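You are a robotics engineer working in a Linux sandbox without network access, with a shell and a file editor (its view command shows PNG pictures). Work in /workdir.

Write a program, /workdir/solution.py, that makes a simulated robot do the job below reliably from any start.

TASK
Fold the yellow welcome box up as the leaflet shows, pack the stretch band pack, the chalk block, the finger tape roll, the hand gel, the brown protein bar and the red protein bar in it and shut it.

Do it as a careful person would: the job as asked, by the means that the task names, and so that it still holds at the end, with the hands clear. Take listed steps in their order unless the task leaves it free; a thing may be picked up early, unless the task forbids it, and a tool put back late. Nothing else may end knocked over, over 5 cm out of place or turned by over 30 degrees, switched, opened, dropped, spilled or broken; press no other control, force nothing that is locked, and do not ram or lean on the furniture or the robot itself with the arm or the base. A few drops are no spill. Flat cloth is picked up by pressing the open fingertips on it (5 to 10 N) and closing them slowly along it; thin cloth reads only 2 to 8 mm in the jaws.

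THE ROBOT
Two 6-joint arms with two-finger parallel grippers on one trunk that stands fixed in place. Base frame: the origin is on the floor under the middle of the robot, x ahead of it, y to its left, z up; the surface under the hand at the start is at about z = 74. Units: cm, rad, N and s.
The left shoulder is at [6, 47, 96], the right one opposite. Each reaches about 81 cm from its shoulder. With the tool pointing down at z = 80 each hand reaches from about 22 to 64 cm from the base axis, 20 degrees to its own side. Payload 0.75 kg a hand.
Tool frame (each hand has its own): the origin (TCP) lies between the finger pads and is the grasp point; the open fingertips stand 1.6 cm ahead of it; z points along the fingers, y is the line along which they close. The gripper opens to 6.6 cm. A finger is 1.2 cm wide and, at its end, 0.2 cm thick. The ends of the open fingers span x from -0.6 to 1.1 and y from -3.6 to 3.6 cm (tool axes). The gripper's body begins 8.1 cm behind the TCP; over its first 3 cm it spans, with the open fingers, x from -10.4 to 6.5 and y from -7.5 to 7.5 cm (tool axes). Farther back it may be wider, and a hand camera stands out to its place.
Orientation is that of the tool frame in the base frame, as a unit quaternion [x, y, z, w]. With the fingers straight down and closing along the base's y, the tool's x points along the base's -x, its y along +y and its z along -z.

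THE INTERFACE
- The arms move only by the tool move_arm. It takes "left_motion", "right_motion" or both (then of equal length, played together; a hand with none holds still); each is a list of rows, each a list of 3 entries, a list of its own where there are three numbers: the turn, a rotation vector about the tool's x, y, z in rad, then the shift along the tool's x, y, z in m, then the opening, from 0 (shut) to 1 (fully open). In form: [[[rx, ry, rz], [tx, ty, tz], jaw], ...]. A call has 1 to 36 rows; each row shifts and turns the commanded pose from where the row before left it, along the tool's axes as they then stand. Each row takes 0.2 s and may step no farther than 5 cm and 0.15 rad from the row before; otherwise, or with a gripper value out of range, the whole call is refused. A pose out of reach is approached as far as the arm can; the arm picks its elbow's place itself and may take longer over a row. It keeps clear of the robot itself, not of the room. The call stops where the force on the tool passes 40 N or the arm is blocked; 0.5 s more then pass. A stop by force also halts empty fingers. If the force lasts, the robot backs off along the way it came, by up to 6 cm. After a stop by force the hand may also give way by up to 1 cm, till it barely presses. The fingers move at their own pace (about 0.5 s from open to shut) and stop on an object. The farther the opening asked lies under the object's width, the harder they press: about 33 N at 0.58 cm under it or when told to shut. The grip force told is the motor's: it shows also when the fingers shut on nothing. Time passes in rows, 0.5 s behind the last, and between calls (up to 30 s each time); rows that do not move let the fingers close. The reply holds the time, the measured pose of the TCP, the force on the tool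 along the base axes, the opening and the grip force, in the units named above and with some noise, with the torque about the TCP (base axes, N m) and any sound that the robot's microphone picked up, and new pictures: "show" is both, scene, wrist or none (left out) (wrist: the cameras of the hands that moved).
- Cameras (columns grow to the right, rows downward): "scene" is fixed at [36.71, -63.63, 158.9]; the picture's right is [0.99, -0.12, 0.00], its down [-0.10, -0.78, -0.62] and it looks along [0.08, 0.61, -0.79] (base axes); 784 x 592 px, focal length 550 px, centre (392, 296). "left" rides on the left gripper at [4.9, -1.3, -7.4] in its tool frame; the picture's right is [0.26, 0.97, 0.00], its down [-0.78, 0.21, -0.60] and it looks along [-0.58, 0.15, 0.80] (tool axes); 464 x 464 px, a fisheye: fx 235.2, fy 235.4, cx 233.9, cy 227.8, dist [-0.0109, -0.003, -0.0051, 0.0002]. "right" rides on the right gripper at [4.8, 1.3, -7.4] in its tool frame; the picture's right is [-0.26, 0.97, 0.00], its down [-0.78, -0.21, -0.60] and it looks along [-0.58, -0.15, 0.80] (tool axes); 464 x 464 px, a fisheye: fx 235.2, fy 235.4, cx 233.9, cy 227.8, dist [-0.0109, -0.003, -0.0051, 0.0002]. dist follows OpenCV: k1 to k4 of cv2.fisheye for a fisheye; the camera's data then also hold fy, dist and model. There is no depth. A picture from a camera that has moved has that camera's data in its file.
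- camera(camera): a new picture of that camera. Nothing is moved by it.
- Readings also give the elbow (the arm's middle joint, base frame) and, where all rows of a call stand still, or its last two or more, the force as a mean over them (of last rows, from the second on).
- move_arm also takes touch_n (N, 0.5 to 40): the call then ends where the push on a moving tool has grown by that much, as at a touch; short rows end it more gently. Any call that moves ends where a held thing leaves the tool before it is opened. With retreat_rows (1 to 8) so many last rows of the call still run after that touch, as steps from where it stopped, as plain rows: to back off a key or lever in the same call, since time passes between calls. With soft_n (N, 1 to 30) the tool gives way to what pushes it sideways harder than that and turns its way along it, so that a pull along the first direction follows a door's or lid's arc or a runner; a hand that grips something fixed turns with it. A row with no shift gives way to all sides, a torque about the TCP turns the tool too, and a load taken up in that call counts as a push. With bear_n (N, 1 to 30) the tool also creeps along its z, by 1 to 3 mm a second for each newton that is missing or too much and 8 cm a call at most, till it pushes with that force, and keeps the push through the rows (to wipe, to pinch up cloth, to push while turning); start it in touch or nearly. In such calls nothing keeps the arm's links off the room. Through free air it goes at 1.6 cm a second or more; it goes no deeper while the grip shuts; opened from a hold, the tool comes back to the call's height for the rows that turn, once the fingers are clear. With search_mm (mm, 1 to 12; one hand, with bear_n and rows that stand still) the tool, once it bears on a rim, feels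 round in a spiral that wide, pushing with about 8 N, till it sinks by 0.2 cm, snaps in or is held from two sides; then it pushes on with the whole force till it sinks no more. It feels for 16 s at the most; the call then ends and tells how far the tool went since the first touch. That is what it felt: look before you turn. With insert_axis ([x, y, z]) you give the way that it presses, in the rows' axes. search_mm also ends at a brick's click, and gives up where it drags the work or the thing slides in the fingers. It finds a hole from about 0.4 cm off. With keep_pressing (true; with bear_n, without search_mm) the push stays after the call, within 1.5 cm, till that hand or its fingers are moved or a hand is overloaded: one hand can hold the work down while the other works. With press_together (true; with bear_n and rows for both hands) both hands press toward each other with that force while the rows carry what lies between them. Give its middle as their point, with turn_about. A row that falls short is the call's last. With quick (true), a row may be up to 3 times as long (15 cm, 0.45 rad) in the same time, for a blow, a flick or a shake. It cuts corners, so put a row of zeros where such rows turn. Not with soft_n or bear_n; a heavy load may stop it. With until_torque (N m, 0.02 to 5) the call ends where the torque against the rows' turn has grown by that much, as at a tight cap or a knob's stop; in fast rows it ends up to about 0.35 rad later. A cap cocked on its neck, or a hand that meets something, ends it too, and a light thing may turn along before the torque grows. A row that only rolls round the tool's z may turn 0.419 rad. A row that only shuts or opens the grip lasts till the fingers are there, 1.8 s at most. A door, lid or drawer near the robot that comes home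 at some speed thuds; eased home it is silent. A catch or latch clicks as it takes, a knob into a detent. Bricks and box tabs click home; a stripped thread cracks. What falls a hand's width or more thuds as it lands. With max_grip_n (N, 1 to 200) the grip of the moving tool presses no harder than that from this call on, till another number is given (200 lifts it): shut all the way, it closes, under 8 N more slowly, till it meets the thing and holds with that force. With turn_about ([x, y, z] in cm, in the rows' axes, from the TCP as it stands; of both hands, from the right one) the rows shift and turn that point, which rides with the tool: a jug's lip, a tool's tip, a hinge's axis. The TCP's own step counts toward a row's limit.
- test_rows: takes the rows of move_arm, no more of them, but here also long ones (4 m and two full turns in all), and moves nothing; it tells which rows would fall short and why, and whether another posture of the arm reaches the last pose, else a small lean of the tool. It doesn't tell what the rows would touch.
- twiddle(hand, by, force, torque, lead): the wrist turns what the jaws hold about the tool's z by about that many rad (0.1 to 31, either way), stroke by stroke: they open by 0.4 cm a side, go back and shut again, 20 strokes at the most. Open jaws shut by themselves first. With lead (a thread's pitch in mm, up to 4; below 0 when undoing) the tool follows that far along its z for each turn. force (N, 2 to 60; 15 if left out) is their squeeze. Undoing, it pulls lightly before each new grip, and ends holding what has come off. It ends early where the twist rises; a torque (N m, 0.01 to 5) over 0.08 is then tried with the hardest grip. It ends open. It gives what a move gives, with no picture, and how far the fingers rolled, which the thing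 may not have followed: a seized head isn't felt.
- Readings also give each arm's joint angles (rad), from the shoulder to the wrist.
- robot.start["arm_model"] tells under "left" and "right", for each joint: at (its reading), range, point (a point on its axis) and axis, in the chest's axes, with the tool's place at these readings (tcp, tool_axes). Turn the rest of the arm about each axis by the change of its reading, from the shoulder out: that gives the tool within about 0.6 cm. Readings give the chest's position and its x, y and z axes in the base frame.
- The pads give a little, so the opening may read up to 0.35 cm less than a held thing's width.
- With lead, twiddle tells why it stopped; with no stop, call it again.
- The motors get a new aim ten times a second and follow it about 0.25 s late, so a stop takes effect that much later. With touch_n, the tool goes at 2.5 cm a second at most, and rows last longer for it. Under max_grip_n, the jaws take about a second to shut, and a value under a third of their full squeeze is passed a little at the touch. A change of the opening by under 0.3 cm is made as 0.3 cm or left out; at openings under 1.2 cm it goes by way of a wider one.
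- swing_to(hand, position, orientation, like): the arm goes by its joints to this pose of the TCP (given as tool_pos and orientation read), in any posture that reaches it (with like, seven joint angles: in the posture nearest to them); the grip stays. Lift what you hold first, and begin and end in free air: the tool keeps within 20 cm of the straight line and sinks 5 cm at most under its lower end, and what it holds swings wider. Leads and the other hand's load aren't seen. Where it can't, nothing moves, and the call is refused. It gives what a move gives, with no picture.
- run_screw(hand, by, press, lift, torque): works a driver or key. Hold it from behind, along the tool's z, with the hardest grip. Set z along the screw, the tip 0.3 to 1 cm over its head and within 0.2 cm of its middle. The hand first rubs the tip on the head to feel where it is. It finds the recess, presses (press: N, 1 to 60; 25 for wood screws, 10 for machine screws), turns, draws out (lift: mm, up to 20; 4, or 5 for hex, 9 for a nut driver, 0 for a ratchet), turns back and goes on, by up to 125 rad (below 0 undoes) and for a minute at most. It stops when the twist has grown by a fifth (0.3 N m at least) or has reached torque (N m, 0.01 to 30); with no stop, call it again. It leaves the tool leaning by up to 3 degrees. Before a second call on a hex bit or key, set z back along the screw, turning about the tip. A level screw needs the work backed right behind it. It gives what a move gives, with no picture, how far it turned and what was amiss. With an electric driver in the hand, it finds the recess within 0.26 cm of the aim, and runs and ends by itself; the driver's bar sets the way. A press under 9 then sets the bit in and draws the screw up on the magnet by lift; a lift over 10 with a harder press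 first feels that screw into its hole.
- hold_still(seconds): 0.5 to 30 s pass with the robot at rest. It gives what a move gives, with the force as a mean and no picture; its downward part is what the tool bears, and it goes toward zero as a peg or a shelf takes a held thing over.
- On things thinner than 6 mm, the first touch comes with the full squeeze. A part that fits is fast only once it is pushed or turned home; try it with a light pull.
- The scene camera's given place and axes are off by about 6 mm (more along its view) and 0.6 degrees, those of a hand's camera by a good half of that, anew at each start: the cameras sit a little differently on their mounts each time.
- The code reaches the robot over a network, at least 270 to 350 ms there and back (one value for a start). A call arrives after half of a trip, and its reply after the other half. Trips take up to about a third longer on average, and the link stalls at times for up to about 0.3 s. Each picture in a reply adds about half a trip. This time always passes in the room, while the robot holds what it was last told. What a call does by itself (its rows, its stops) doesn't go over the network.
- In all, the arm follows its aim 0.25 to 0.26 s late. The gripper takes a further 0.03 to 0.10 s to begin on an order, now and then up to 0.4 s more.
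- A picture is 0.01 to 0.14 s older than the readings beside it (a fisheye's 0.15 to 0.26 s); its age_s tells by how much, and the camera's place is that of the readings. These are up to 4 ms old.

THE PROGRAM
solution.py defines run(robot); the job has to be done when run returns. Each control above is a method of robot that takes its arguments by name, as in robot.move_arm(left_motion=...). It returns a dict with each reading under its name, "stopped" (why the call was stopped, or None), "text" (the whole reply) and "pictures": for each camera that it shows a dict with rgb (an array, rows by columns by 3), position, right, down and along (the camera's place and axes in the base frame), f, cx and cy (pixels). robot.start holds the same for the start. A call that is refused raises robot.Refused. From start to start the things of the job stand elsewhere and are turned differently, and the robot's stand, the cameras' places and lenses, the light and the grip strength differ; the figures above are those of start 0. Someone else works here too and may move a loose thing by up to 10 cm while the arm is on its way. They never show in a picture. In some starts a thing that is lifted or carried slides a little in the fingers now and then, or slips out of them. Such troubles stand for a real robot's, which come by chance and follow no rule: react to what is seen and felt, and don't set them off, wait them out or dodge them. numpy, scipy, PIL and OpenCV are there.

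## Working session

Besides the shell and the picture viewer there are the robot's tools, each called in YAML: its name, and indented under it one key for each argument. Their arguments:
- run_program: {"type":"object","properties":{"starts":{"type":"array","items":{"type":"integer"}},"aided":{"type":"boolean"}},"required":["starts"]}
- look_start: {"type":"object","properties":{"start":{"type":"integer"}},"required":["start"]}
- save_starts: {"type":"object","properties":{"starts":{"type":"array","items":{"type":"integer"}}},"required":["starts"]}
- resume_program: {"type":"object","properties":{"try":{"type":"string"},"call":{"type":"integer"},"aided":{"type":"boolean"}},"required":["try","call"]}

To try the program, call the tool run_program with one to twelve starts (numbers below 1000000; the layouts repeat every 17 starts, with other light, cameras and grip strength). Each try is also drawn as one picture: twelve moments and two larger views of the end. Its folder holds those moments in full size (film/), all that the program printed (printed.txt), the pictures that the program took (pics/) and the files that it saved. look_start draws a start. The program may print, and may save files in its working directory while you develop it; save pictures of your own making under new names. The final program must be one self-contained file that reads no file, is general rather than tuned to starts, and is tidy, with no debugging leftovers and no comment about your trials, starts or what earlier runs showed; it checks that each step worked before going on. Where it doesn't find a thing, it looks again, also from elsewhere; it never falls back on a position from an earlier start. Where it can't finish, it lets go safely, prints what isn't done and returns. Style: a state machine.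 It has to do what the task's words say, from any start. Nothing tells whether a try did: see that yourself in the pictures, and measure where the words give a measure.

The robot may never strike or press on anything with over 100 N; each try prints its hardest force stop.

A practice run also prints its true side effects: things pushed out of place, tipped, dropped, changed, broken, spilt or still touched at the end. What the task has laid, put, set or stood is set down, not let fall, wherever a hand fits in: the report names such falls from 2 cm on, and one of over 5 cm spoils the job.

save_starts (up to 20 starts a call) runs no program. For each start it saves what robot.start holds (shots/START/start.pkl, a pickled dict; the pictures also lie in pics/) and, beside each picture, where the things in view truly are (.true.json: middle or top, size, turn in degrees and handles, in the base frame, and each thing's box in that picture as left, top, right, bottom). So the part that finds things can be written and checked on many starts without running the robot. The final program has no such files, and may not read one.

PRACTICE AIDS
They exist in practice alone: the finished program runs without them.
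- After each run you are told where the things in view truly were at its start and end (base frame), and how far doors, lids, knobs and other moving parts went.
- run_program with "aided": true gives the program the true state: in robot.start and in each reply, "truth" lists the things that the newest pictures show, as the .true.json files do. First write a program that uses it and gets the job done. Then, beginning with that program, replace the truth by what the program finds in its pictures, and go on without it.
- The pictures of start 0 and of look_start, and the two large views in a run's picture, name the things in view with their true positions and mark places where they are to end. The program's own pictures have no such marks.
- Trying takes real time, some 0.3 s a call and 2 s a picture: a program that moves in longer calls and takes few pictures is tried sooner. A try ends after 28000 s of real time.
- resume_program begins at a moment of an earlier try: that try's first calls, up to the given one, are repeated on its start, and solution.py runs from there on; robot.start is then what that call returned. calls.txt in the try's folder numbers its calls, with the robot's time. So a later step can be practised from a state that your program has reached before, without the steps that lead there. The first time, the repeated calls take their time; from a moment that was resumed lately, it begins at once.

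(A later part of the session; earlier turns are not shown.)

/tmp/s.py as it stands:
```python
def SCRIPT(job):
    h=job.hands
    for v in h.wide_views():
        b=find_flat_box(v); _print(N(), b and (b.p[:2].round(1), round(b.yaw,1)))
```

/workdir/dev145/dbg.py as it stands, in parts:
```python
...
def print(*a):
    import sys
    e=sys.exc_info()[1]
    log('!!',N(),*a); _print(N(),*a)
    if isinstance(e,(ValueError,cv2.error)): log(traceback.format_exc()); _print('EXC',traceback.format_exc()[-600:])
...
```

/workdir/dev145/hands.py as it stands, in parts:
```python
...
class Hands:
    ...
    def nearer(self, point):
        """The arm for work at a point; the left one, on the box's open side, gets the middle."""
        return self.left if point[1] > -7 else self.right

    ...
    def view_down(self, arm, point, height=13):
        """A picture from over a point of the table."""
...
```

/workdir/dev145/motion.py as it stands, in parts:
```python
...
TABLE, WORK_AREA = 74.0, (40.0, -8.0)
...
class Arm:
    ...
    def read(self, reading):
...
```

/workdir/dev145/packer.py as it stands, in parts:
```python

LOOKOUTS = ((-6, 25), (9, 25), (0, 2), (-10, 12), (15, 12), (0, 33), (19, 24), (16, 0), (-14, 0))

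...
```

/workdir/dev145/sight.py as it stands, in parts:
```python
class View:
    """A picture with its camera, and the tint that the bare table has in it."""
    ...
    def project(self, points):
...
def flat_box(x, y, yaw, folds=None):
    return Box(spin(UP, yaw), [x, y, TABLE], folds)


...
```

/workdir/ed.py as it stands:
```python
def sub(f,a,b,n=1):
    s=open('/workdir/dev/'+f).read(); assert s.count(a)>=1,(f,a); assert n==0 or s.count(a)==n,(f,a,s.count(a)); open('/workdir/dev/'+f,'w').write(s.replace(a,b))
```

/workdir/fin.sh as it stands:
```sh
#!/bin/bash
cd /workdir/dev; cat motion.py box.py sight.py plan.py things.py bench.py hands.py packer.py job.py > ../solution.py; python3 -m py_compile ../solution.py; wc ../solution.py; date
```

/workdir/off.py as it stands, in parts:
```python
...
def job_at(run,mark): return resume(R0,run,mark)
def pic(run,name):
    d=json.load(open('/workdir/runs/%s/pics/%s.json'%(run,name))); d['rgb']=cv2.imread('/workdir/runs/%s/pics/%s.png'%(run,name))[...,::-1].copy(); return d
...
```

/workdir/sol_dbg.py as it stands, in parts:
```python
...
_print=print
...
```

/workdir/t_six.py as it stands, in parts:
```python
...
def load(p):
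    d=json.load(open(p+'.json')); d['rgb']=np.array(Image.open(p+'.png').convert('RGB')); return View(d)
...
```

View /workdir/v/a.png

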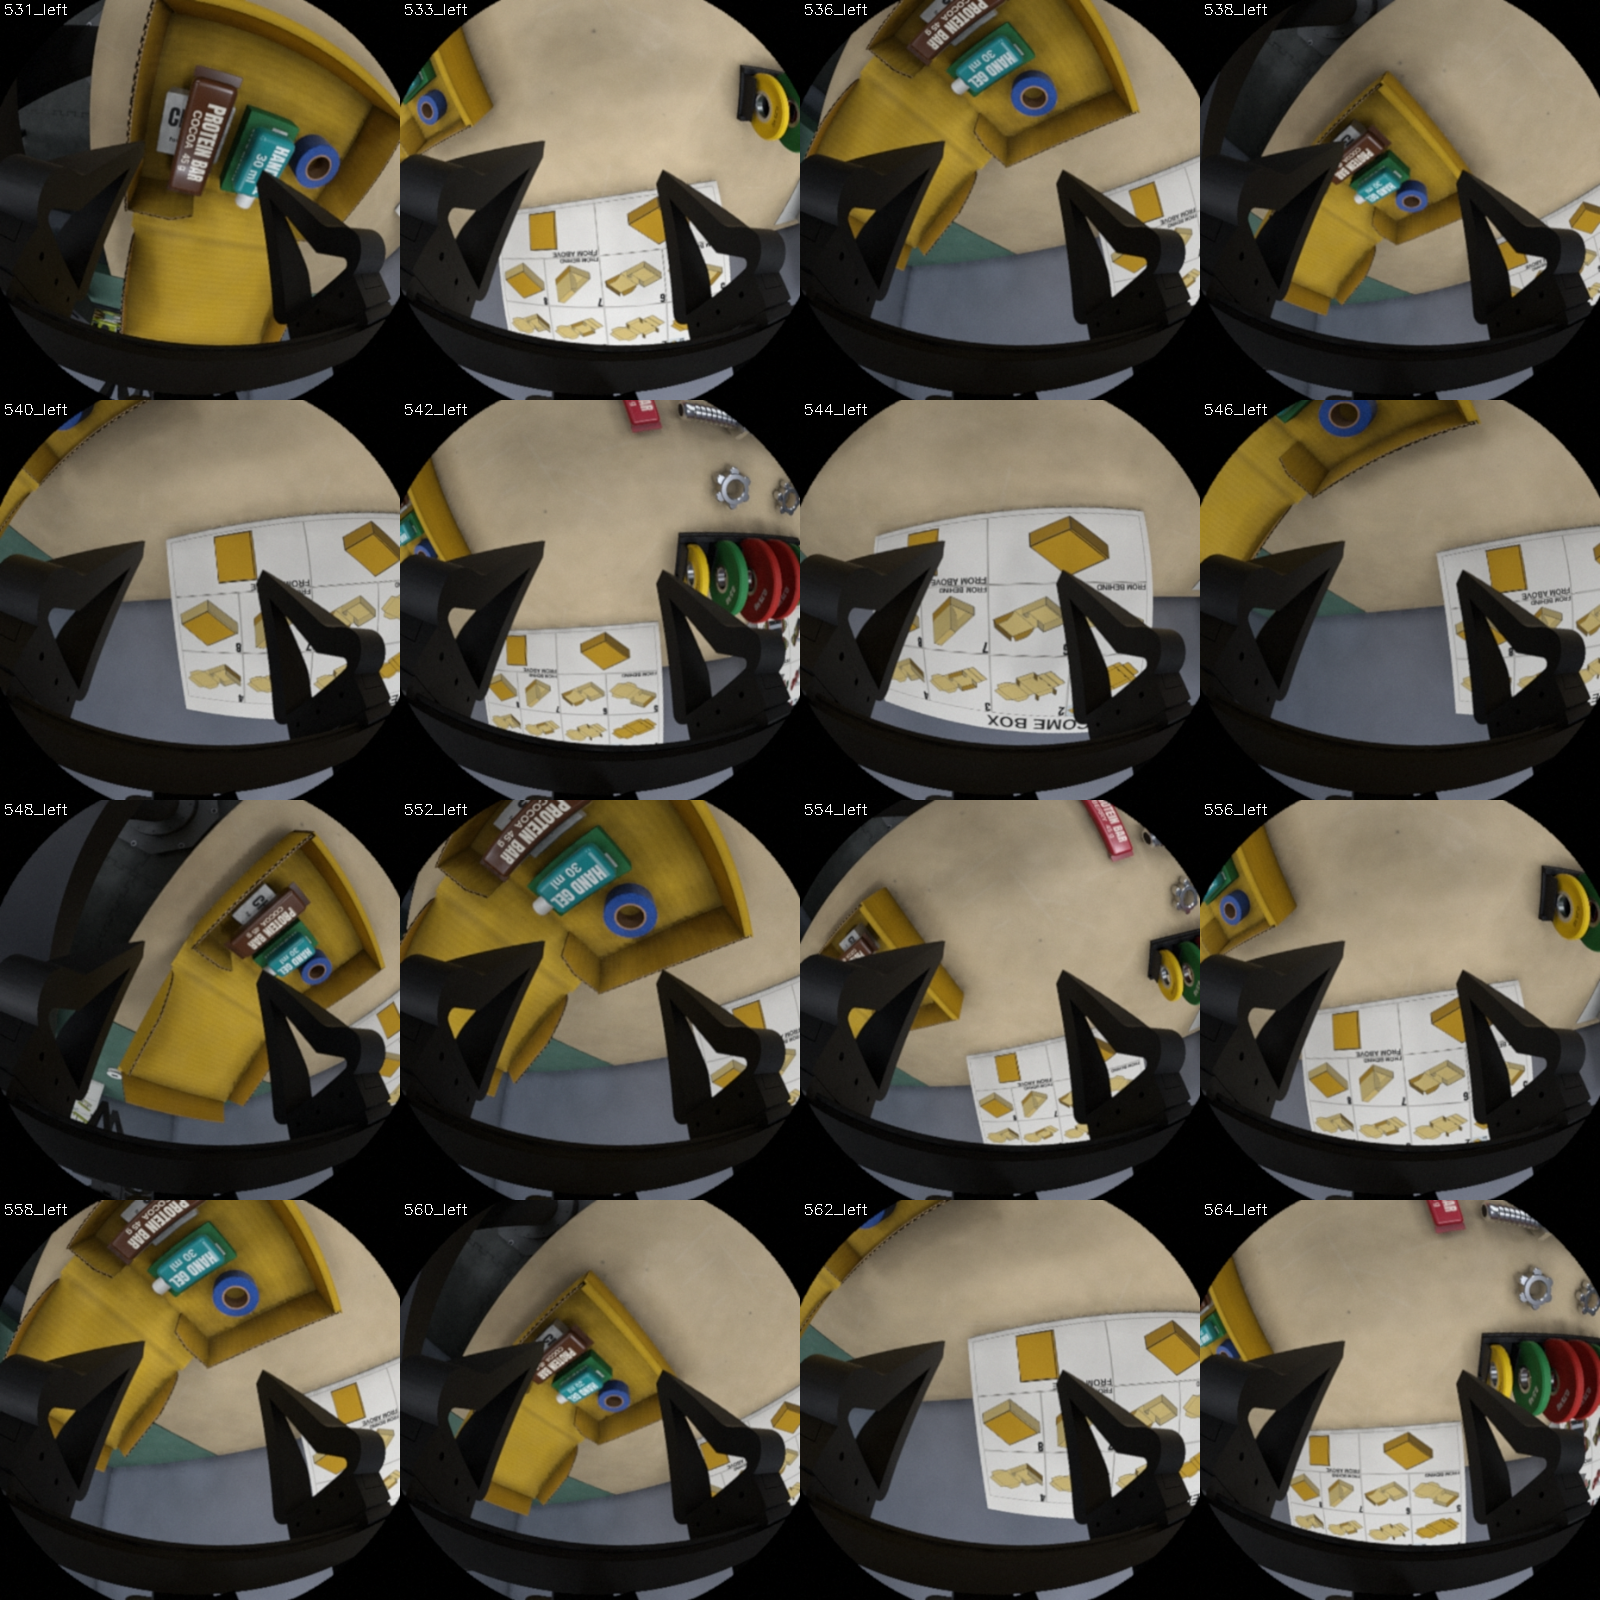

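```bash
cd /workdir && cat > t21.py <<'E'
exec(open('off.py').read())
sq=job_at('141_start240','pack5').hands
d=pic('145_start251','540_left')
MT={'left':(np.array([4.9,-1.3,-7.4]),np.array([[0.26,0.97,0],[-0.78,0.21,-0.6],[-0.58,0.15,0.8]]).T),'right':(np.array([4.8,1.3,-7.4]),np.array([[-0.26,0.97,0],[-0.78,-0.21,-0.6],[-0.58,-0.15,0.8]]).T)}
ok=(cv2.morphologyEx((d['rgb'].max(-1)>62).astype(np.uint8),cv2.MORPH_CLOSE,np.ones((9,9),np.uint8)))
_print(sq.bench.packing_place)
def look(h,spot):
    P=[]; h.travel=lambda a,p:P.append(p); h.view=lambda a:None
    arm=h.nearer(h.box(*spot)); h.view_down(arm,h.box(*spot),17); v=View(d); v.eye=P[0].p+P[0].R@MT[arm.name][0]; v.R=P[0].R@MT[arm.name][1]; return v,P[0].p
def whole(v,x,y):
    q=v.project(np.array([[x+a,y+b,TABLE+1] for a,b in ((0,0),(4.3,0),(-4.3,0),(0,4.3),(0,-4.3),(3,3),(-3,3),(3,-3),(-3,-3))])).round().astype(int)
    return (q>=0).all() and (q<464).all() and ok[q[:,1],q[:,0]].all()
EXTRA=((-12,34),(-17,24),(-4,18),(3,23))
hx,hy,hyaw=sq.bench.packing_place
for dy in (0,-5):
    sq.box=flat_box(hx,hy+dy,hyaw,sq.box.folds)
    V0=[];V1=[]
    for L,S in ((V0,LOOKOUTS),(V1,EXTRA)):
        for s in S:
            try:
                v,p=look(sq,s); L.append(v)
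                if L is V1:_print(s,p.round(1))
            except OutOfReach:_print(s,'OOR')
    for y in range(44,10,-2):
        _print('%3d '%y+' '.join('#' if any(whole(v,x,y) for v in V0) else next((str(i) for i,v in enumerate(V1) if whole(v,x,y)),'.') for x in range(20,70,2)))
    _print('    '+' '.join(str(x//10) if x%10==0 else ' ' for x in range(20,70,2)))
E
timeout 100 python3 t21.py; python3 - <<'E'
import glob,json
seen={}
for f in glob.glob('/workdir/shots/*/pics/*scene.true.json')+glob.glob('/workdir/shots/*/*scene.true.json'):
    t=json.load(open(f)); 
    print(f, str(t)[:900]); break
E
```

```text
(41, 3.5, 0)
(-12, 34) [32.7 36.  91. ]
(-17, 24) [26.7 24.6 91. ]
(-4, 18) [40.1 19.  91. ]
(3, 23) [47.5 24.6 91. ]
 44 . . . . 0 0 0 0 0 # # # # # # # # # # # # # # # #
 42 . . . . 0 0 0 0 0 # # # # # # # # # # # # # # # #
 40 . . . . 0 0 0 0 # # # # # # # # # # # # # # # # #
 38 . . . . 0 0 0 0 # # # # # # # # # # # # # # # # #
 36 . . . 1 0 0 0 0 # # # # # # # # # # # # # # # # #
 34 . . . 1 0 0 0 # # # # # # # # # # # # # # # # # #
 32 . . 1 0 0 0 0 # # # # # # # # # # # # # # # # # #
 30 . . 1 0 0 0 0 # # # # # # # # # # # # # # # # # #
 28 . 1 1 0 0 0 0 # # # # # # # # # # # # # # # # # #
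 26 . 1 0 0 0 0 # # # # # # # # # # # # # # # # # # #
 24 1 1 1 0 0 0 # # # # # # # # # # # # # # # # # # #
 22 1 1 0 0 0 # # # # # # # # # # # # # # # # # # # #
 20 1 1 0 0 0 # # # # # # # # # # # # # # # # # # # #
 18 1 1 1 0 0 # # # # # # # # # # # # # # # # # # # #
 16 1 1 1 0 # # # # # # # # # # # # # # # # # # # # #
 14 1 1 . 0 # # # # # # # # # # # # # # # # # # # # #
 12 1 1 . # # # # # # # # # # # # # # # # # # # # # #
    2         3         4         5         6        
(-12, 34) [32.4 30.4 91. ]
(-17, 24) [26.4 19.3 91. ]
(-4, 18) [39.9 13.7 91. ]
(3, 23) [47.3 19.3 91. ]
 44 . . . . . 0 0 0 0 0 # # # # # # # # # # # # # # #
 42 . . . . . 0 0 0 0 0 # # # # # # # # # # # # # # #
 40 . . . . . 0 0 0 0 0 # # # # # # # # # # # # # # #
 38 . . . . 0 0 0 0 0 0 # # # # # # # # # # # # # # #
 36 . . . . 0 0 0 0 0 # # # # # # # # # # # # # # # #
 34 . . . . 0 0 0 0 # # # # # # # # # # # # # # # # #
 32 . . . . 0 0 0 0 # # # # # # # # # # # # # # # # #
 30 . . . 0 0 0 0 0 # # # # # # # # # # # # # # # # #
 28 . . . 0 0 0 0 0 # # # # # # # # # # # # # # # # #
 26 . . 0 0 0 0 0 # # # # # # # # # # # # # # # # # #
 24 . . 0 0 0 0 0 # # # # # # # # # # # # # # # # # #
 22 . 0 0 0 0 0 # # # # # # # # # # # # # # # # # # #
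 20 1 0 0 0 0 0 # # # # # # # # # # # # # # # # # # #
 18 1 0 0 0 0 # # # # # # # # # # # # # # # # # # # #
 16 1 0 0 0 0 # # # # # # # # # # # # # # # # # # # #
 14 1 0 0 0 # # # # # # # # # # # # # # # # # # # # #
 12 1 0 0 # # # # # # # # # # # # # # # # # # # # # #
    2         3         4         5         6        
/workdir/shots/3/pics/000_scene.true.json {'time_s': 0.0, 'things': [{'name': 'yellow welcome box', 'centre': [48.1, -2.6, 74.1], 'size': [21.3, 17.3, 0.3], 'yaw': -173.0, 'tilt': 0, 'foot_top_z': [74.0, 74.3], 'box': [417, 293, 504, 383]}, {'name': 'stretch band pack', 'centre': [48.2, 34.0, 75.0], 'size': [8.2, 4.6, 2.1], 'yaw': -4.0, 'tilt': 0, 'foot_top_z': [74.0, 76.1]}, {'name': 'yellow welcome box inside', 'top': [48.2, -2.8, 74.3], 'size': [18.6, 13.6], 'yaw': -173.0}, {'name': 'chalk block', 'centre': [46.3, 25.7, 75.1], 'size': [5.2, 5.2, 2.3], 'yaw': -90.0, 'tilt': 0, 'foot_top_z': [74.0, 76.3], 'box': [353, 267, 362, 282]}, {'name': 'finger tape roll', 'centre': [58.4, 33.1, 75.2], 'size': [4.9, 4.9, 2.4], 'yaw': -111.0, 'tilt': 0, 'foot_top_z': [74.0, 76.4], 'box': [375, 223, 383, 235]}, {'name': 'hand gel', 'centre': [54.7, 25.3, 75.0], 'size': [7.4, 3.4, 2.0], 'yaw': 11.0, 'tilt': 0, 'foot_top_z': [74.0, 76.0], 'b
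```

```bash
cd /workdir && python3 - <<'E'
import glob,json,collections
tall=collections.defaultdict(list); pos=[]
for d in sorted(glob.glob('/workdir/shots/*')):
    n=int(d.split('/')[-1]); got={}
    for f in glob.glob(d+'/pics/*.true.json'):
        for t in json.load(open(f))['things']: got[t['name']]=t
    for t in got.values():
        if 'centre' in t and 'foot_top_z' in t:
            if t['foot_top_z'][1]>78: tall[t['name']].append((n,t['centre'][:2],t['foot_top_z'][1]))
            if any(k in t['name'] for k in ('protein bar','chalk block','tape roll','hand gel','band pack')) and n%17!=6: pos.append(t['centre'][:2])
for k,v in tall.items(): print(k,v[:17])
import numpy as np; pos=np.array(pos); print(pos.min(0),pos.max(0),sorted(pos.tolist())[:12])
E
sed -i 's/^EXTRA=.*/EXTRA=((-11,34),(-17,24),(-16,38))/' t21.py && timeout 100 python3 t21.py; grep -n "def nearer" -A4 dev/*.py; grep -n "def travel" -A32 dev/hands.py
```

```text
small yellow plate [(0, [56.5, 40.5], 82.5), (1, [56.5, 40.5], 82.5), (11, [56.5, 40.5], 82.5), (13, [56.5, 40.5], 82.5), (16, [56.5, 40.5], 82.5), (2, [56.5, 40.5], 82.5), (3, [56.5, 40.5], 82.5), (5, [56.5, 40.5], 82.5)]
medium green plate [(0, [56.5, 44.9], 84.5), (1, [56.5, 44.9], 84.5), (11, [56.5, 44.9], 84.5), (13, [56.5, 44.9], 84.5), (15, [56.5, 44.9], 84.5), (16, [56.5, 44.9], 84.5), (2, [56.5, 44.9], 84.5), (3, [56.5, 44.9], 84.5), (5, [56.5, 44.9], 84.5), (7, [56.5, 44.9], 84.5)]
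dumbbell bar [(1, [36.5, 52.0], 78.2), (10, [36.5, 52.0], 78.2), (11, [36.5, 52.0], 78.2), (14, [36.5, 52.0], 78.2), (15, [36.5, 52.0], 78.2), (16, [36.5, 52.0], 78.2), (4, [36.5, 52.0], 78.2), (7, [36.5, 52.0], 78.2), (8, [36.5, 52.0], 78.2), (9, [36.5, 52.0], 78.2)]
large red plate [(1, [56.5, 49.3], 86.1), (11, [56.5, 49.3], 86.1), (13, [56.5, 49.3], 86.1), (16, [56.5, 49.3], 86.1), (5, [56.5, 49.3], 86.1), (7, [56.5, 49.3], 86.1)]
box leaflet [(6, [59.5, -46.1], 100.5)]
[32.2 20.6] [63.7 37.8] [[32.2, 24.2], [32.6, 24.9], [32.7, 25.2], [32.7, 26.4], [32.9, 22.7], [33.2, 21.9], [33.2, 32.2], [33.3, 34.0], [33.4, 24.6], [33.4, 25.0], [33.4, 32.0], [33.5, 34.1]]
(41, 3.5, 0)
(-11, 34) [33.7 36.  91. ]
(-17, 24) [26.7 24.6 91. ]
(-16, 38) [28.8 40.4 91. ]
 44 . . 2 2 0 0 0 0 0 # # # # # # # # # # # # # # # #
 42 . . 2 2 0 0 0 0 0 # # # # # # # # # # # # # # # #
 40 . . 2 2 2 0 0 0 # # # # # # # # # # # # # # # # #
 38 . . 2 2 0 0 0 0 # # # # # # # # # # # # # # # # #
 36 . . 2 1 0 0 0 0 # # # # # # # # # # # # # # # # #
 34 . . 2 1 0 0 0 # # # # # # # # # # # # # # # # # #
 32 . 2 1 1 0 0 0 # # # # # # # # # # # # # # # # # #
 30 . 2 1 1 0 0 0 # # # # # # # # # # # # # # # # # #
 28 . 1 1 0 0 0 0 # # # # # # # # # # # # # # # # # #
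 26 . 1 1 0 0 0 # # # # # # # # # # # # # # # # # # #
 24 1 1 1 0 0 0 # # # # # # # # # # # # # # # # # # #
 22 1 1 1 0 0 # # # # # # # # # # # # # # # # # # # #
 20 1 1 1 0 0 # # # # # # # # # # # # # # # # # # # #
 18 1 1 1 0 0 # # # # # # # # # # # # # # # # # # # #
 16 1 1 1 0 # # # # # # # # # # # # # # # # # # # # #
 14 1 1 . 2 # # # # # # # # # # # # # # # # # # # # #
 12 1 1 . # # # # # # # # # # # # # # # # # # # # # #
    2         3         4         5         6        
(-11, 34) [33.4 30.4 91. ]
(-17, 24) [26.4 19.3 91. ]
(-16, 38) [28.5 34.6 91. ]
 44 . . 2 2 2 2 0 0 0 0 # # # # # # # # # # # # # # #
 42 . . 2 2 2 0 0 0 0 0 # # # # # # # # # # # # # # #
 40 . . 2 2 2 0 0 0 0 0 # # # # # # # # # # # # # # #
 38 . . 2 2 2 0 0 0 0 0 # # # # # # # # # # # # # # #
 36 . . 2 2 2 0 0 0 0 # # # # # # # # # # # # # # # #
 34 . 2 2 2 2 0 0 0 # # # # # # # # # # # # # # # # #
 32 . 2 2 2 0 0 0 0 # # # # # # # # # # # # # # # # #
 30 . 2 2 1 0 0 0 0 # # # # # # # # # # # # # # # # #
 28 2 2 2 0 0 0 0 0 # # # # # # # # # # # # # # # # #
 26 2 2 1 0 0 0 0 # # # # # # # # # # # # # # # # # #
 24 2 2 1 0 0 0 0 # # # # # # # # # # # # # # # # # #
 22 2 1 0 0 0 0 # # # # # # # # # # # # # # # # # # #
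 20 1 1 0 0 0 0 # # # # # # # # # # # # # # # # # # #
 18 1 1 0 0 0 # # # # # # # # # # # # # # # # # # # #
 16 1 1 0 0 0 # # # # # # # # # # # # # # # # # # # #
 14 1 1 0 0 # # # # # # # # # # # # # # # # # # # # #
 12 1 1 0 # # # # # # # # # # # # # # # # # # # # # #
    2         3         4         5         6        
dev/hands.py:28:    def nearer(self, point):
dev/hands.py-29-        """The arm for work at a point; the left one, on the box's open side, gets the middle."""
dev/hands.py-30-        return self.left if point[1] > -7 else self.right
dev/hands.py-31-
dev/hands.py-32-    def move(self, ways, **options):
49:    def travel(self, arm, pose):
50-        """Go to a pose over the top of everything; the other hand makes room if it is in the way."""
51-        if arm.lost or arm is self.holder:
52-            self.lift(arm)
53-        way, other = way_over(arm, Pose(*arm.aim, arm.jaw), pose, self.box), self.other(arm)
54-        if gap_to_hand(balls(arm, way[1:]), other) < 0.7:
55-            self.park(other)
56-        self.go(arm, *way, turn=0.14)
57-        if np.linalg.norm(arm.p - pose.p) > 1.6:
58-            arm.lost = True
59-            raise Setback(f'the {arm.name} hand is not where it was sent')
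60-
61-    def park(self, arm):
62-        p = np.array([33, self.bench.packing_place[1] + (28.5 if arm is self.left else -35.5), TABLE + 20])
63-        if np.linalg.norm(arm.aim[1] - p) > 1:
64-            self.travel(arm, Pose(tool_axes(-UP, x=-level(p - arm.kin.shoulder)), p, FULL_OPENING))
65-
66-    def park_both(self):
67-        for arm in self.rig.arms:
68-            self.park(arm)
69-
70-    def wide_views(self):
71-        """The fixed camera's picture, another with the hands out of its way, and then one from each hand."""
72-        for _ in range(2):
73-            yield View(self.rig.robot.camera(camera='scene')['pictures']['scene'])
74-            self.park_both()
75-        for arm, aside in zip(self.rig.arms, (8, -12)):
76-            yield self.view_down(arm, Bench.MIDDLE - U * 10 + V * aside, 22)
77-
78-    def seek_blank(self):
79-        box = next(filter(None, map(find_flat_box, self.wide_views())), None)
80-        if box is None:
81-            raise Setback('the blank is not to be seen')
```

```bash
cd /workdir && python3 - <<'E'
exec(open('ed.py').read())
sub('packer.py',"LOOKOUTS = ((-6, 25), (9, 25), (0, 2), (-10, 12), (15, 12), (0, 33), (19, 24), (16, 0), (-14, 0))",
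"LOOKOUTS = ((-6, 25), (9, 25), (0, 2), (-10, 12), (15, 12), (0, 33), (19, 24), (16, 0), (-14, 0),\n            (-11, 34), (-17, 24), (-16, 38))")
E
./fin.sh; diff solution.py solution_145.py; python3 -c "import ast;ast.parse(open('solution.py').read())" && cp solution.py solution_146.py && rm -rf dev146 && cp -r dev dev146
```

```text
  2222  13282 110227 ../solution.py
1713,1714c1713
< LOOKOUTS = ((-6, 25), (9, 25), (0, 2), (-10, 12), (15, 12), (0, 33), (19, 24), (16, 0), (-14, 0),
<             (-11, 34), (-17, 24), (-16, 38))
---
> LOOKOUTS = ((-6, 25), (9, 25), (0, 2), (-10, 12), (15, 12), (0, 33), (19, 24), (16, 0), (-14, 0))
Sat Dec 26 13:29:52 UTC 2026
```

run_program:
  starts: [251,253,254,255,256,257,258,259,260,262,263,268]

```text
start 251: the program ran to its end; ended at 1063 s after 444 calls; force stops 0; side effects: none; picture: runs/146_start251/film.png
truly, at the start (base frame, cm): yellow welcome box middle [40.7, -0.6, 74.1], turned -170.0 degrees; stretch band pack middle [47.5, 32.7, 75.0], turned -12.0 degrees; yellow welcome box inside top [40.7, -0.8, 74.3], turned -170.0 degrees; chalk block middle [47.0, 25.0, 75.1], turned -93.0 degrees; finger tape roll middle [56.8, 32.7, 75.2], turned -96.0 degrees; hand gel middle [59.8, 21.4, 75.0], turned -12.0 degrees; brown protein bar middle [33.4, 25.0, 74.9], turned 11.0 degrees; red protein bar middle [33.7, 34.6, 74.9], turned 9.0 degrees; yellow welcome box right side middle [27.4, -2.9, 74.1], turned to 0.0 degrees (shut 90.0, open 0.0); yellow welcome box right front ear middle [25.5, 8.2, 74.1], turned to -0.0 degrees (shut 90.0, open 0.0); yellow welcome box right back ear middle [29.4, -14.0, 74.1], turned to 0.0 degrees (shut 90.0, open 0.0); yellow welcome box front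 wall middle [38.7, 10.7, 74.1], turned to -0.0 degrees (shut 90.0, open 0.0); star collar middle [45.5, 46.0, 74.9], turned -56.0 degrees; dumbbell bar middle [36.5, 52.0, 76.1], turned 89.0 degrees; yellow welcome box wall top middle [38.2, 13.7, 74.1], turned to -0.0 degrees (shut 90.0, open 0.0); medium green plate middle [56.5, 44.9, 79.6], turned 0.0 degrees
truly, at the end (base frame, cm): yellow welcome box inside top [41.6, 4.3, 74.3], turned -180.0 degrees; yellow welcome box wall top middle [41.6, 12.8, 79.7], turned to 84.7 degrees (shut 90.0, open 0.0); yellow welcome box front wall middle [41.6, 13.2, 76.9], turned to 89.5 degrees (shut 90.0, open 0.0); star collar middle [45.5, 46.0, 74.9], turned -56.0 degrees; yellow welcome box inner wall middle [41.6, 12.4, 77.0], turned to 94.5 degrees (shut 90.0, open 0.0); dumbbell bar middle [36.5, 52.0, 76.1], turned 89.0 degrees; yellow welcome box lid flap middle [41.6, 12.0, 76.7], turned to 85.4 degrees (shut 90.0, open 0.0); small yellow plate middle [56.5, 40.5, 78.6], turned 0.0 degrees; medium green plate middle [56.5, 44.9, 79.6], turned 0.0 degrees; large red plate middle [56.5, 49.3, 80.3], turned 0.0 degrees; yellow welcome box right side middle [31.0, 4.4, 76.9], turned to 89.8 degrees (shut 90.0, open 0.0); yellow welcome box right lid wing middle [31.5, 4.0, 77.2], turned to 91.9 degrees (shut 90.0, open 0.0); yellow welcome box lid middle [41.6, 3.8, 79.3], turned to 94.4 degrees (shut 90.0, open 0.0); star collar middle [45.5, 57.0, 74.9], turned -90.0 degrees; yellow welcome box back wall middle [41.7, -4.3, 76.9], turned to 87.8 degrees (shut 90.0, open 0.0); large red plate middle [56.5, 53.7, 80.3], turned 0.0 degrees
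truly, parts that move: yellow welcome box right side turns from 90 (shut) to 0 (open) degrees: 0 at the start, 0 to 151.9 on the way, 89.8 at the end; yellow welcome box right front ear turns from 90 (shut) to 0 (open) degrees: -0 at the start, -48.5 to 149.9 on the way, 89.6 at the end; yellow welcome box right back ear turns from 90 (shut) to 0 (open) degrees: 0 at the start, -48.5 to 149.2 on the way, 89.5 at the end; yellow welcome box front wall turns from 90 (shut) to 0 (open) degrees: -0 at the start, -0.1 to 90.5 on the way, 89.5 at the end; yellow welcome box wall top turns from 90 (shut) to 0 (open) degrees: -0 at the start, -0 to 97.9 on the way, 84.7 at the end; yellow welcome box right lid wing turns from 90 (shut) to 0 (open) degrees: 0 at the start, 0 to 155.8 on the way, 91.9 at the end; yellow welcome box lid flap turns from 90 (shut) to 0 (open) degrees: 0 at the start, 0 to 119.7 on the way, 85.4 at the end; yellow welcome box lid turns from 90 (shut) to 0 (open) degrees: 0 at the start, -0.9 to 94.5 on the way, 94.4 at the end
The box is folded, packed and shut.

start 253: the program ran to its end; ended at 1180 s after 489 calls; force stops 0; side effects: none; picture: runs/146_start253/film.png
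truly, at the start (base frame, cm): yellow welcome box middle [43.1, -2.2, 74.1], turned 180.0 degrees; stretch band pack middle [49.1, 32.2, 75.0], turned -7.0 degrees; yellow welcome box inside top [43.1, -2.4, 74.3], turned 180.0 degrees; chalk block middle [47.5, 23.5, 75.1], turned -77.0 degrees; finger tape roll middle [59.0, 34.5, 75.2], turned -85.0 degrees; hand gel middle [59.7, 23.9, 75.0], turned 19.0 degrees; brown protein bar middle [33.2, 21.9, 74.9], turned 8.0 degrees; red protein bar middle [33.4, 32.0, 74.9], turned 13.0 degrees; medium green plate middle [56.5, 44.9, 79.6], turned 0.0 degrees; star collar middle [45.5, 46.0, 74.9], turned -56.0 degrees; large red plate middle [56.5, 49.3, 80.3], turned 0.0 degrees; dumbbell bar middle [36.5, 52.0, 76.1], turned 89.0 degrees; yellow welcome box right side middle [29.7, -2.2, 74.1], turned to 0.0 degrees (shut 90.0, open 0.0); small yellow plate middle [56.5, 40.5, 78.6], turned 0.0 degrees; large red plate middle [56.5, 53.7, 80.3], turned 0.0 degrees; yellow welcome box right back ear middle [29.7, -13.5, 74.1], turned to 0.0 degrees (shut 90.0, open 0.0)
truly, at the end (base frame, cm): yellow welcome box inside top [41.3, 4.6, 74.3], turned 180.0 degrees; yellow welcome box wall top middle [41.3, 13.1, 79.7], turned to 84.4 degrees (shut 90.0, open 0.0); yellow welcome box front wall middle [41.3, 13.4, 76.9], turned to 89.5 degrees (shut 90.0, open 0.0); star collar middle [45.5, 46.0, 74.9], turned -56.0 degrees; yellow welcome box inner wall middle [41.3, 12.7, 77.0], turned to 94.9 degrees (shut 90.0, open 0.0); dumbbell bar middle [36.5, 52.0, 76.1], turned 89.0 degrees; yellow welcome box lid flap middle [41.3, 12.2, 76.7], turned to 85.5 degrees (shut 90.0, open 0.0); small yellow plate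 middle [56.5, 40.5, 78.6], turned 0.0 degrees; medium green plate middle [56.5, 44.9, 79.6], turned 0.0 degrees; large red plate middle [56.5, 49.3, 80.3], turned 0.0 degrees; yellow welcome box right side middle [30.6, 4.7, 76.9], turned to 89.9 degrees (shut 90.0, open 0.0); yellow welcome box right lid wing middle [31.2, 4.3, 77.2], turned to 91.4 degrees (shut 90.0, open 0.0); yellow welcome box lid middle [41.3, 4.0, 79.3], turned to 94.4 degrees (shut 90.0, open 0.0); star collar middle [45.5, 57.0, 74.9], turned -90.0 degrees; yellow welcome box back wall middle [41.3, -4.0, 76.9], turned to 87.9 degrees (shut 90.0, open 0.0); large red plate middle [56.5, 53.7, 80.3], turned 0.0 degrees
truly, parts that move: yellow welcome box right side turns from 90 (shut) to 0 (open) degrees: 0 at the start, 0 to 154.8 on the way, 89.9 at the end; yellow welcome box right back ear turns from 90 (shut) to 0 (open) degrees: 0 at the start, -58.5 to 149.8 on the way, 89.5 at the end; yellow welcome box right lid wing turns from 90 (shut) to 0 (open) degrees: 0 at the start, 0 to 154.9 on the way, 91.4 at the end; yellow welcome box lid flap turns from 90 (shut) to 0 (open) degrees: 0 at the start, 0 to 122.1 on the way, 85.5 at the end; yellow welcome box lid turns from 90 (shut) to 0 (open) degrees: 0 at the start, -1.1 to 94.4 on the way, 94.4 at the end; yellow welcome box back wall turns from 90 (shut) to 0 (open) degrees: -0 at the start, -0.1 to 90.4 on the way, 87.9 at the end; yellow welcome box front wall turns from 90 (shut) to 0 (open) degrees: -0 at the start, -0.1 to 90.5 on the way, 89.5 at the end; yellow welcome box wall top turns from 90 (shut) to 0 (open) degrees: -0 at the start, -0 to 98 on the way, 84.4 at the end
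pack: the chalk block has moved
The box is folded, packed and shut.

start 254: the program ran to its end; ended at 1166 s after 480 calls; force stops 0; side effects: none; picture: runs/146_start254/film.png
truly, at the start (base frame, cm): yellow welcome box middle [44.6, -0.1, 74.1], turned -163.0 degrees; stretch band pack middle [49.7, 33.5, 75.0], turned 4.0 degrees; yellow welcome box inside top [44.6, -0.3, 74.3], turned -163.0 degrees; chalk block middle [45.5, 26.5, 75.1], turned -96.0 degrees; finger tape roll middle [59.8, 29.1, 75.2], turned -82.0 degrees; hand gel middle [54.5, 22.5, 75.0], turned 5.0 degrees; brown protein bar middle [33.7, 23.1, 74.9], turned 20.0 degrees; red protein bar middle [35.0, 31.8, 74.9], turned -14.0 degrees; yellow welcome box right front ear middle [28.5, 6.8, 74.1], turned to -0.0 degrees (shut 90.0, open 0.0); yellow welcome box right side middle [31.7, -4.0, 74.1], turned to 0.0 degrees (shut 90.0, open 0.0); yellow welcome box front wall middle [41.3, 10.8, 74.1], turned to -0.0 degrees (shut 90.0, open 0.0); yellow welcome box wall top middle [40.4, 13.8, 74.1], turned to -0.0 degrees (shut 90.0, open 0.0); yellow welcome box right back ear middle [35.0, -14.7, 74.1], turned to 0.0 degrees (shut 90.0, open 0.0); yellow welcome box inner wall middle [39.5, 16.7, 74.1], turned to -0.0 degrees (shut 90.0, open 0.0); dumbbell bar middle [36.5, 52.0, 76.1], turned 89.0 degrees; star collar middle [45.5, 46.0, 74.9], turned -56.0 degrees
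truly, at the end (base frame, cm): yellow welcome box inside top [40.8, 3.6, 74.3], turned 179.0 degrees; yellow welcome box wall top middle [41.0, 12.1, 79.7], turned to 86.5 degrees (shut 90.0, open 0.0); yellow welcome box front wall middle [41.0, 12.4, 76.9], turned to 89.5 degrees (shut 90.0, open 0.0); star collar middle [45.5, 46.0, 74.9], turned -56.0 degrees; yellow welcome box inner wall middle [41.0, 11.8, 77.0], turned to 93.9 degrees (shut 90.0, open 0.0); dumbbell bar middle [36.5, 52.0, 76.1], turned 89.0 degrees; yellow welcome box lid flap middle [40.9, 11.3, 77.1], turned to 85.5 degrees (shut 90.0, open 0.0); small yellow plate middle [56.5, 40.5, 78.6], turned 0.0 degrees; medium green plate middle [56.5, 44.9, 79.6], turned 0.0 degrees; large red plate middle [56.5, 49.3, 80.3], turned 0.0 degrees; yellow welcome box right side middle [30.2, 3.9, 76.9], turned to 89.8 degrees (shut 90.0, open 0.0); yellow welcome box right lid wing middle [30.6, 3.5, 77.4], turned to 90.5 degrees (shut 90.0, open 0.0); yellow welcome box lid middle [40.8, 3.0, 79.5], turned to 93.1 degrees (shut 90.0, open 0.0); yellow welcome box back wall middle [40.7, -5.0, 76.9], turned to 87.8 degrees (shut 90.0, open 0.0); star collar middle [45.5, 57.0, 74.9], turned -90.0 degrees; large red plate middle [56.5, 53.7, 80.3], turned 0.0 degrees
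truly, parts that move: yellow welcome box right front ear turns from 90 (shut) to 0 (open) degrees: -0 at the start, -52.8 to 150 on the way, 89.6 at the end; yellow welcome box right side turns from 90 (shut) to 0 (open) degrees: 0 at the start, 0 to 153.1 on the way, 89.8 at the end; yellow welcome box front wall turns from 90 (shut) to 0 (open) degrees: -0 at the start, -0.1 to 90.4 on the way, 89.5 at the end; yellow welcome box wall top turns from 90 (shut) to 0 (open) degrees: -0 at the start, -0 to 98.1 on the way, 86.5 at the end; yellow welcome box right back ear turns from 90 (shut) to 0 (open) degrees: 0 at the start, -52.8 to 150.3 on the way, 89.5 at the end; yellow welcome box inner wall turns from 90 (shut) to 0 (open) degrees: -0 at the start, -0 to 109.1 on the way, 93.9 at the end; yellow welcome box right lid wing turns from 90 (shut) to 0 (open) degrees: 0 at the start, 0 to 153.9 on the way, 90.5 at the end; yellow welcome box lid turns from 90 (shut) to 0 (open) degrees: 0 at the start, 0 to 93.1 on the way, 93.1 at the end
pack: the finger tape roll has moved
The box is folded, packed and shut.

start 255: the program ran to its end; ended at 1130 s after 456 calls; force stops 0; side effects: none; picture: runs/146_start255/film.png
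truly, at the start (base frame, cm): yellow welcome box middle [43.5, -4.7, 74.1], turned 175.0 degrees; stretch band pack middle [49.8, 33.3, 75.0], turned 0.0 degrees; yellow welcome box inside top [43.4, -4.9, 74.3], turned 175.0 degrees; chalk block middle [46.4, 23.7, 75.1], turned -64.0 degrees; finger tape roll middle [63.5, 34.5, 75.2], turned -74.0 degrees; hand gel middle [57.1, 26.1, 75.0], turned -20.0 degrees; brown protein bar middle [32.9, 22.7, 74.9], turned -3.0 degrees; red protein bar middle [36.6, 33.2, 74.9], turned -24.0 degrees; yellow welcome box right side middle [30.1, -3.5, 74.1], turned to 0.0 degrees (shut 90.0, open 0.0); yellow welcome box right front ear middle [31.2, 7.7, 74.1], turned to -0.0 degrees (shut 90.0, open 0.0); yellow welcome box right back ear middle [29.1, -14.7, 74.1], turned to 0.0 degrees (shut 90.0, open 0.0); yellow welcome box front wall middle [44.6, 6.6, 74.1], turned to -0.0 degrees (shut 90.0, open 0.0); yellow welcome box wall top middle [44.8, 9.7, 74.1], turned to -0.0 degrees (shut 90.0, open 0.0); yellow welcome box inner wall middle [45.1, 12.7, 74.1], turned to -0.0 degrees (shut 90.0, open 0.0); yellow welcome box back wall middle [42.4, -16.1, 74.1], turned to -0.0 degrees (shut 90.0, open 0.0); dumbbell bar middle [36.5, 52.0, 76.1], turned 89.0 degrees
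truly, at the end (base frame, cm): yellow welcome box inside top [40.9, 2.8, 74.3], turned -179.0 degrees; yellow welcome box wall top middle [40.8, 11.3, 79.7], turned to 85.2 degrees (shut 90.0, open 0.0); star collar middle [45.5, 46.0, 74.9], turned -56.0 degrees; dumbbell bar middle [36.5, 52.0, 76.1], turned 89.0 degrees; yellow welcome box front wall middle [40.8, 11.6, 76.9], turned to 89.5 degrees (shut 90.0, open 0.0); yellow welcome box inner wall middle [40.8, 10.9, 77.0], turned to 94.0 degrees (shut 90.0, open 0.0); yellow welcome box lid flap middle [40.8, 10.5, 77.1], turned to 86.9 degrees (shut 90.0, open 0.0); small yellow plate middle [56.5, 40.5, 78.6], turned 0.0 degrees; medium green plate middle [56.5, 44.9, 79.6], turned 0.0 degrees; yellow welcome box back wall middle [41.0, -5.8, 76.9], turned to 87.8 degrees (shut 90.0, open 0.0); large red plate middle [56.5, 49.3, 80.3], turned 0.0 degrees; yellow welcome box right side middle [30.3, 2.8, 76.9], turned to 89.8 degrees (shut 90.0, open 0.0); star collar middle [45.5, 57.0, 74.9], turned -90.0 degrees; yellow welcome box right lid wing middle [31.0, 2.4, 77.4], turned to 96.3 degrees (shut 90.0, open 0.0); yellow welcome box lid middle [40.9, 2.3, 79.5], turned to 92.9 degrees (shut 90.0, open 0.0); large red plate middle [56.5, 53.7, 80.3], turned 0.0 degrees
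truly, parts that move: yellow welcome box right side turns from 90 (shut) to 0 (open) degrees: 0 at the start, 0 to 151.3 on the way, 89.8 at the end; yellow welcome box right front ear turns from 90 (shut) to 0 (open) degrees: -0 at the start, -46 to 149.9 on the way, 89.6 at the end; yellow welcome box right back ear turns from 90 (shut) to 0 (open) degrees: 0 at the start, -45.9 to 148.9 on the way, 89.5 at the end; yellow welcome box front wall turns from 90 (shut) to 0 (open) degrees: -0 at the start, -0.1 to 90 on the way, 89.5 at the end; yellow welcome box wall top turns from 90 (shut) to 0 (open) degrees: -0 at the start, -0 to 97.7 on the way, 85.2 at the end; yellow welcome box inner wall turns from 90 (shut) to 0 (open) degrees: -0 at the start, -0.1 to 109.9 on the way, 94 at the end; yellow welcome box back wall turns from 90 (shut) to 0 (open) degrees: -0 at the start, -0.1 to 88.2 on the way, 87.8 at the end; yellow welcome box right lid wing turns from 90 (shut) to 0 (open) degrees: 0 at the start, 0 to 162.5 on the way, 96.3 at the end
The box is folded, packed and shut.

start 256: the program ran to its end; ended at 1162 s after 500 calls; force stops 0; side effects: none; picture: runs/146_start256/film.png
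truly, at the start (base frame, cm): yellow welcome box middle [39.5, -3.4, 74.1], turned -168.0 degrees; stretch band pack middle [46.1, 37.8, 75.0], turned -4.0 degrees; yellow welcome box inside top [39.6, -3.6, 74.3], turned -168.0 degrees; chalk block middle [45.5, 25.7, 75.1], turned -115.0 degrees; finger tape roll middle [57.6, 28.9, 75.2], turned -113.0 degrees; hand gel middle [54.5, 21.0, 75.0], turned 3.0 degrees; brown protein bar middle [34.0, 22.1, 74.9], turned 14.0 degrees; red protein bar middle [34.3, 32.2, 74.9], turned -16.0 degrees; yellow welcome box right side middle [26.4, -6.3, 74.1], turned to 0.0 degrees (shut 90.0, open 0.0); dumbbell bar middle [36.5, 52.0, 76.1], turned 89.0 degrees; yellow welcome box back wall middle [42.0, -14.6, 74.1], turned to -0.0 degrees (shut 90.0, open 0.0); star collar middle [45.5, 46.0, 74.9], turned -56.0 degrees; yellow welcome box front wall middle [37.1, 7.8, 74.1], turned to -0.0 degrees (shut 90.0, open 0.0); yellow welcome box right back ear middle [28.8, -17.3, 74.1], turned to 0.0 degrees (shut 90.0, open 0.0); yellow welcome box right front ear middle [24.0, 4.7, 74.1], turned to -0.0 degrees (shut 90.0, open 0.0); yellow welcome box wall top middle [36.5, 10.8, 74.1], turned to -0.0 degrees (shut 90.0, open 0.0)
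truly, at the end (base frame, cm): yellow welcome box inside top [40.5, 4.8, 74.3], turned -179.0 degrees; yellow welcome box wall top middle [40.4, 13.3, 79.7], turned to 84.0 degrees (shut 90.0, open 0.0); yellow welcome box front wall middle [40.4, 13.6, 76.9], turned to 89.5 degrees (shut 90.0, open 0.0); yellow welcome box inner wall middle [40.4, 12.9, 77.0], turned to 95.3 degrees (shut 90.0, open 0.0); star collar middle [45.5, 46.0, 74.9], turned -56.0 degrees; dumbbell bar middle [36.5, 52.0, 76.1], turned 89.0 degrees; yellow welcome box lid flap middle [40.4, 12.5, 76.7], turned to 85.4 degrees (shut 90.0, open 0.0); small yellow plate middle [56.5, 40.5, 78.6], turned 0.0 degrees; medium green plate middle [56.5, 44.9, 79.6], turned 0.0 degrees; yellow welcome box right side middle [29.8, 4.8, 76.9], turned to 90.0 degrees (shut 90.0, open 0.0); large red plate middle [56.5, 49.3, 80.3], turned 0.0 degrees; yellow welcome box lid middle [40.5, 4.2, 79.3], turned to 94.5 degrees (shut 90.0, open 0.0); yellow welcome box right lid wing middle [30.4, 4.4, 77.2], turned to 93.2 degrees (shut 90.0, open 0.0); yellow welcome box back wall middle [40.6, -3.8, 76.9], turned to 87.9 degrees (shut 90.0, open 0.0); large red plate middle [56.5, 53.7, 80.3], turned 0.0 degrees; yellow welcome box left side middle [51.2, 5.1, 76.9], turned to 89.8 degrees (shut 90.0, open 0.0)
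truly, parts that move: yellow welcome box right side turns from 90 (shut) to 0 (open) degrees: 0 at the start, 0 to 153.7 on the way, 90 at the end; yellow welcome box back wall turns from 90 (shut) to 0 (open) degrees: -0 at the start, -0.1 to 90.4 on the way, 87.9 at the end; yellow welcome box front wall turns from 90 (shut) to 0 (open) degrees: -0 at the start, -0.1 to 90 on the way, 89.5 at the end; yellow welcome box right back ear turns from 90 (shut) to 0 (open) degrees: 0 at the start, -54.6 to 149.6 on the way, 89.5 at the end; yellow welcome box right front ear turns from 90 (shut) to 0 (open) degrees: -0 at the start, -54.7 to 149.9 on the way, 89.6 at the end; yellow welcome box wall top turns from 90 (shut) to 0 (open) degrees: -0 at the start, -0 to 97.2 on the way, 84 at the end; yellow welcome box right lid wing turns from 90 (shut) to 0 (open) degrees: 0 at the start, 0 to 158.3 on the way, 93.2 at the end; yellow welcome box lid turns from 90 (shut) to 0 (open) degrees: 0 at the start, 0 to 94.5 on the way, 94.5 at the end
pack: an arm was stopped: stopped in row 4 (left hand): the held thing left the tool; the commanded pose is now the measured one
The box is folded, packed and shut.

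start 257: the program ran to its end; ended at 1127 s after 451 calls; force stops 0; side effects: none; picture: runs/146_start257/film.png
truly, at the start (base frame, cm): yellow welcome box middle [42.3, -2.7, 74.1], turned -162.0 degrees; stretch band pack middle [48.1, 33.9, 75.0], turned -21.0 degrees; yellow welcome box inside top [42.3, -2.8, 74.3], turned -162.0 degrees; chalk block middle [46.2, 24.3, 75.1], turned -89.0 degrees; finger tape roll middle [62.1, 32.2, 75.2], turned -65.0 degrees; hand gel middle [55.4, 22.6, 75.0], turned -15.0 degrees; brown protein bar middle [33.9, 21.5, 74.9], turned 15.0 degrees; red protein bar middle [35.2, 31.1, 74.9], turned 14.0 degrees; yellow welcome box right front ear middle [26.1, 3.9, 74.1], turned to -0.0 degrees (shut 90.0, open 0.0); yellow welcome box right side middle [29.5, -6.8, 74.1], turned to 0.0 degrees (shut 90.0, open 0.0); dumbbell bar middle [36.5, 52.0, 76.1], turned 89.0 degrees; yellow welcome box front wall middle [38.8, 8.2, 74.1], turned to -0.0 degrees (shut 90.0, open 0.0); yellow welcome box wall top middle [37.8, 11.1, 74.1], turned to -0.0 degrees (shut 90.0, open 0.0); star collar middle [45.5, 46.0, 74.9], turned -56.0 degrees; yellow welcome box inner wall middle [36.9, 14.0, 74.1], turned to -0.0 degrees (shut 90.0, open 0.0); star collar middle [45.5, 57.0, 74.9], turned -90.0 degrees
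truly, at the end (base frame, cm): yellow welcome box inside top [40.6, 4.5, 74.3], turned 179.0 degrees; yellow welcome box wall top middle [40.7, 13.0, 79.7], turned to 84.9 degrees (shut 90.0, open 0.0); yellow welcome box front wall middle [40.7, 13.4, 76.9], turned to 89.5 degrees (shut 90.0, open 0.0); yellow welcome box inner wall middle [40.7, 12.6, 77.0], turned to 94.4 degrees (shut 90.0, open 0.0); star collar middle [45.5, 46.0, 74.9], turned -56.0 degrees; yellow welcome box lid flap middle [40.7, 12.2, 76.7], turned to 85.4 degrees (shut 90.0, open 0.0); dumbbell bar middle [36.5, 52.0, 76.1], turned 89.0 degrees; small yellow plate middle [56.5, 40.5, 78.6], turned 0.0 degrees; medium green plate middle [56.5, 44.9, 79.6], turned 0.0 degrees; yellow welcome box right side middle [29.9, 4.9, 76.9], turned to 90.0 degrees (shut 90.0, open 0.0); yellow welcome box right lid wing middle [30.4, 4.4, 77.2], turned to 90.1 degrees (shut 90.0, open 0.0); yellow welcome box lid middle [40.6, 4.0, 79.3], turned to 94.4 degrees (shut 90.0, open 0.0); large red plate middle [56.5, 49.3, 80.3], turned 0.0 degrees; yellow welcome box back wall middle [40.4, -4.1, 76.9], turned to 87.9 degrees (shut 90.0, open 0.0); star collar middle [45.5, 57.0, 74.9], turned -90.0 degrees; large red plate middle [56.5, 53.7, 80.3], turned 0.0 degrees
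truly, parts that move: yellow welcome box right front ear turns from 90 (shut) to 0 (open) degrees: -0 at the start, -48.5 to 150 on the way, 89.6 at the end; yellow welcome box right side turns from 90 (shut) to 0 (open) degrees: 0 at the start, 0 to 151.9 on the way, 90 at the end; yellow welcome box front wall turns from 90 (shut) to 0 (open) degrees: -0 at the start, -0.1 to 90 on the way, 89.5 at the end; yellow welcome box wall top turns from 90 (shut) to 0 (open) degrees: -0 at the start, -0 to 97.5 on the way, 84.9 at the end; yellow welcome box inner wall turns from 90 (shut) to 0 (open) degrees: -0 at the start, -0 to 109.3 on the way, 94.4 at the end; yellow welcome box right lid wing turns from 90 (shut) to 0 (open) degrees: 0 at the start, 0 to 153.1 on the way, 90.1 at the end; yellow welcome box right back ear turns from 90 (shut) to 0 (open) degrees: 0 at the start, -48.5 to 148.1 on the way, 89.5 at the end; yellow welcome box lid turns from 90 (shut) to 0 (open) degrees: 0 at the start, -0.4 to 94.5 on the way, 94.4 at the end
The box is folded, packed and shut.

start 258: the program ran to its end; ended at 1161 s after 468 calls; force stops 0; side effects: none; picture: runs/146_start258/film.png
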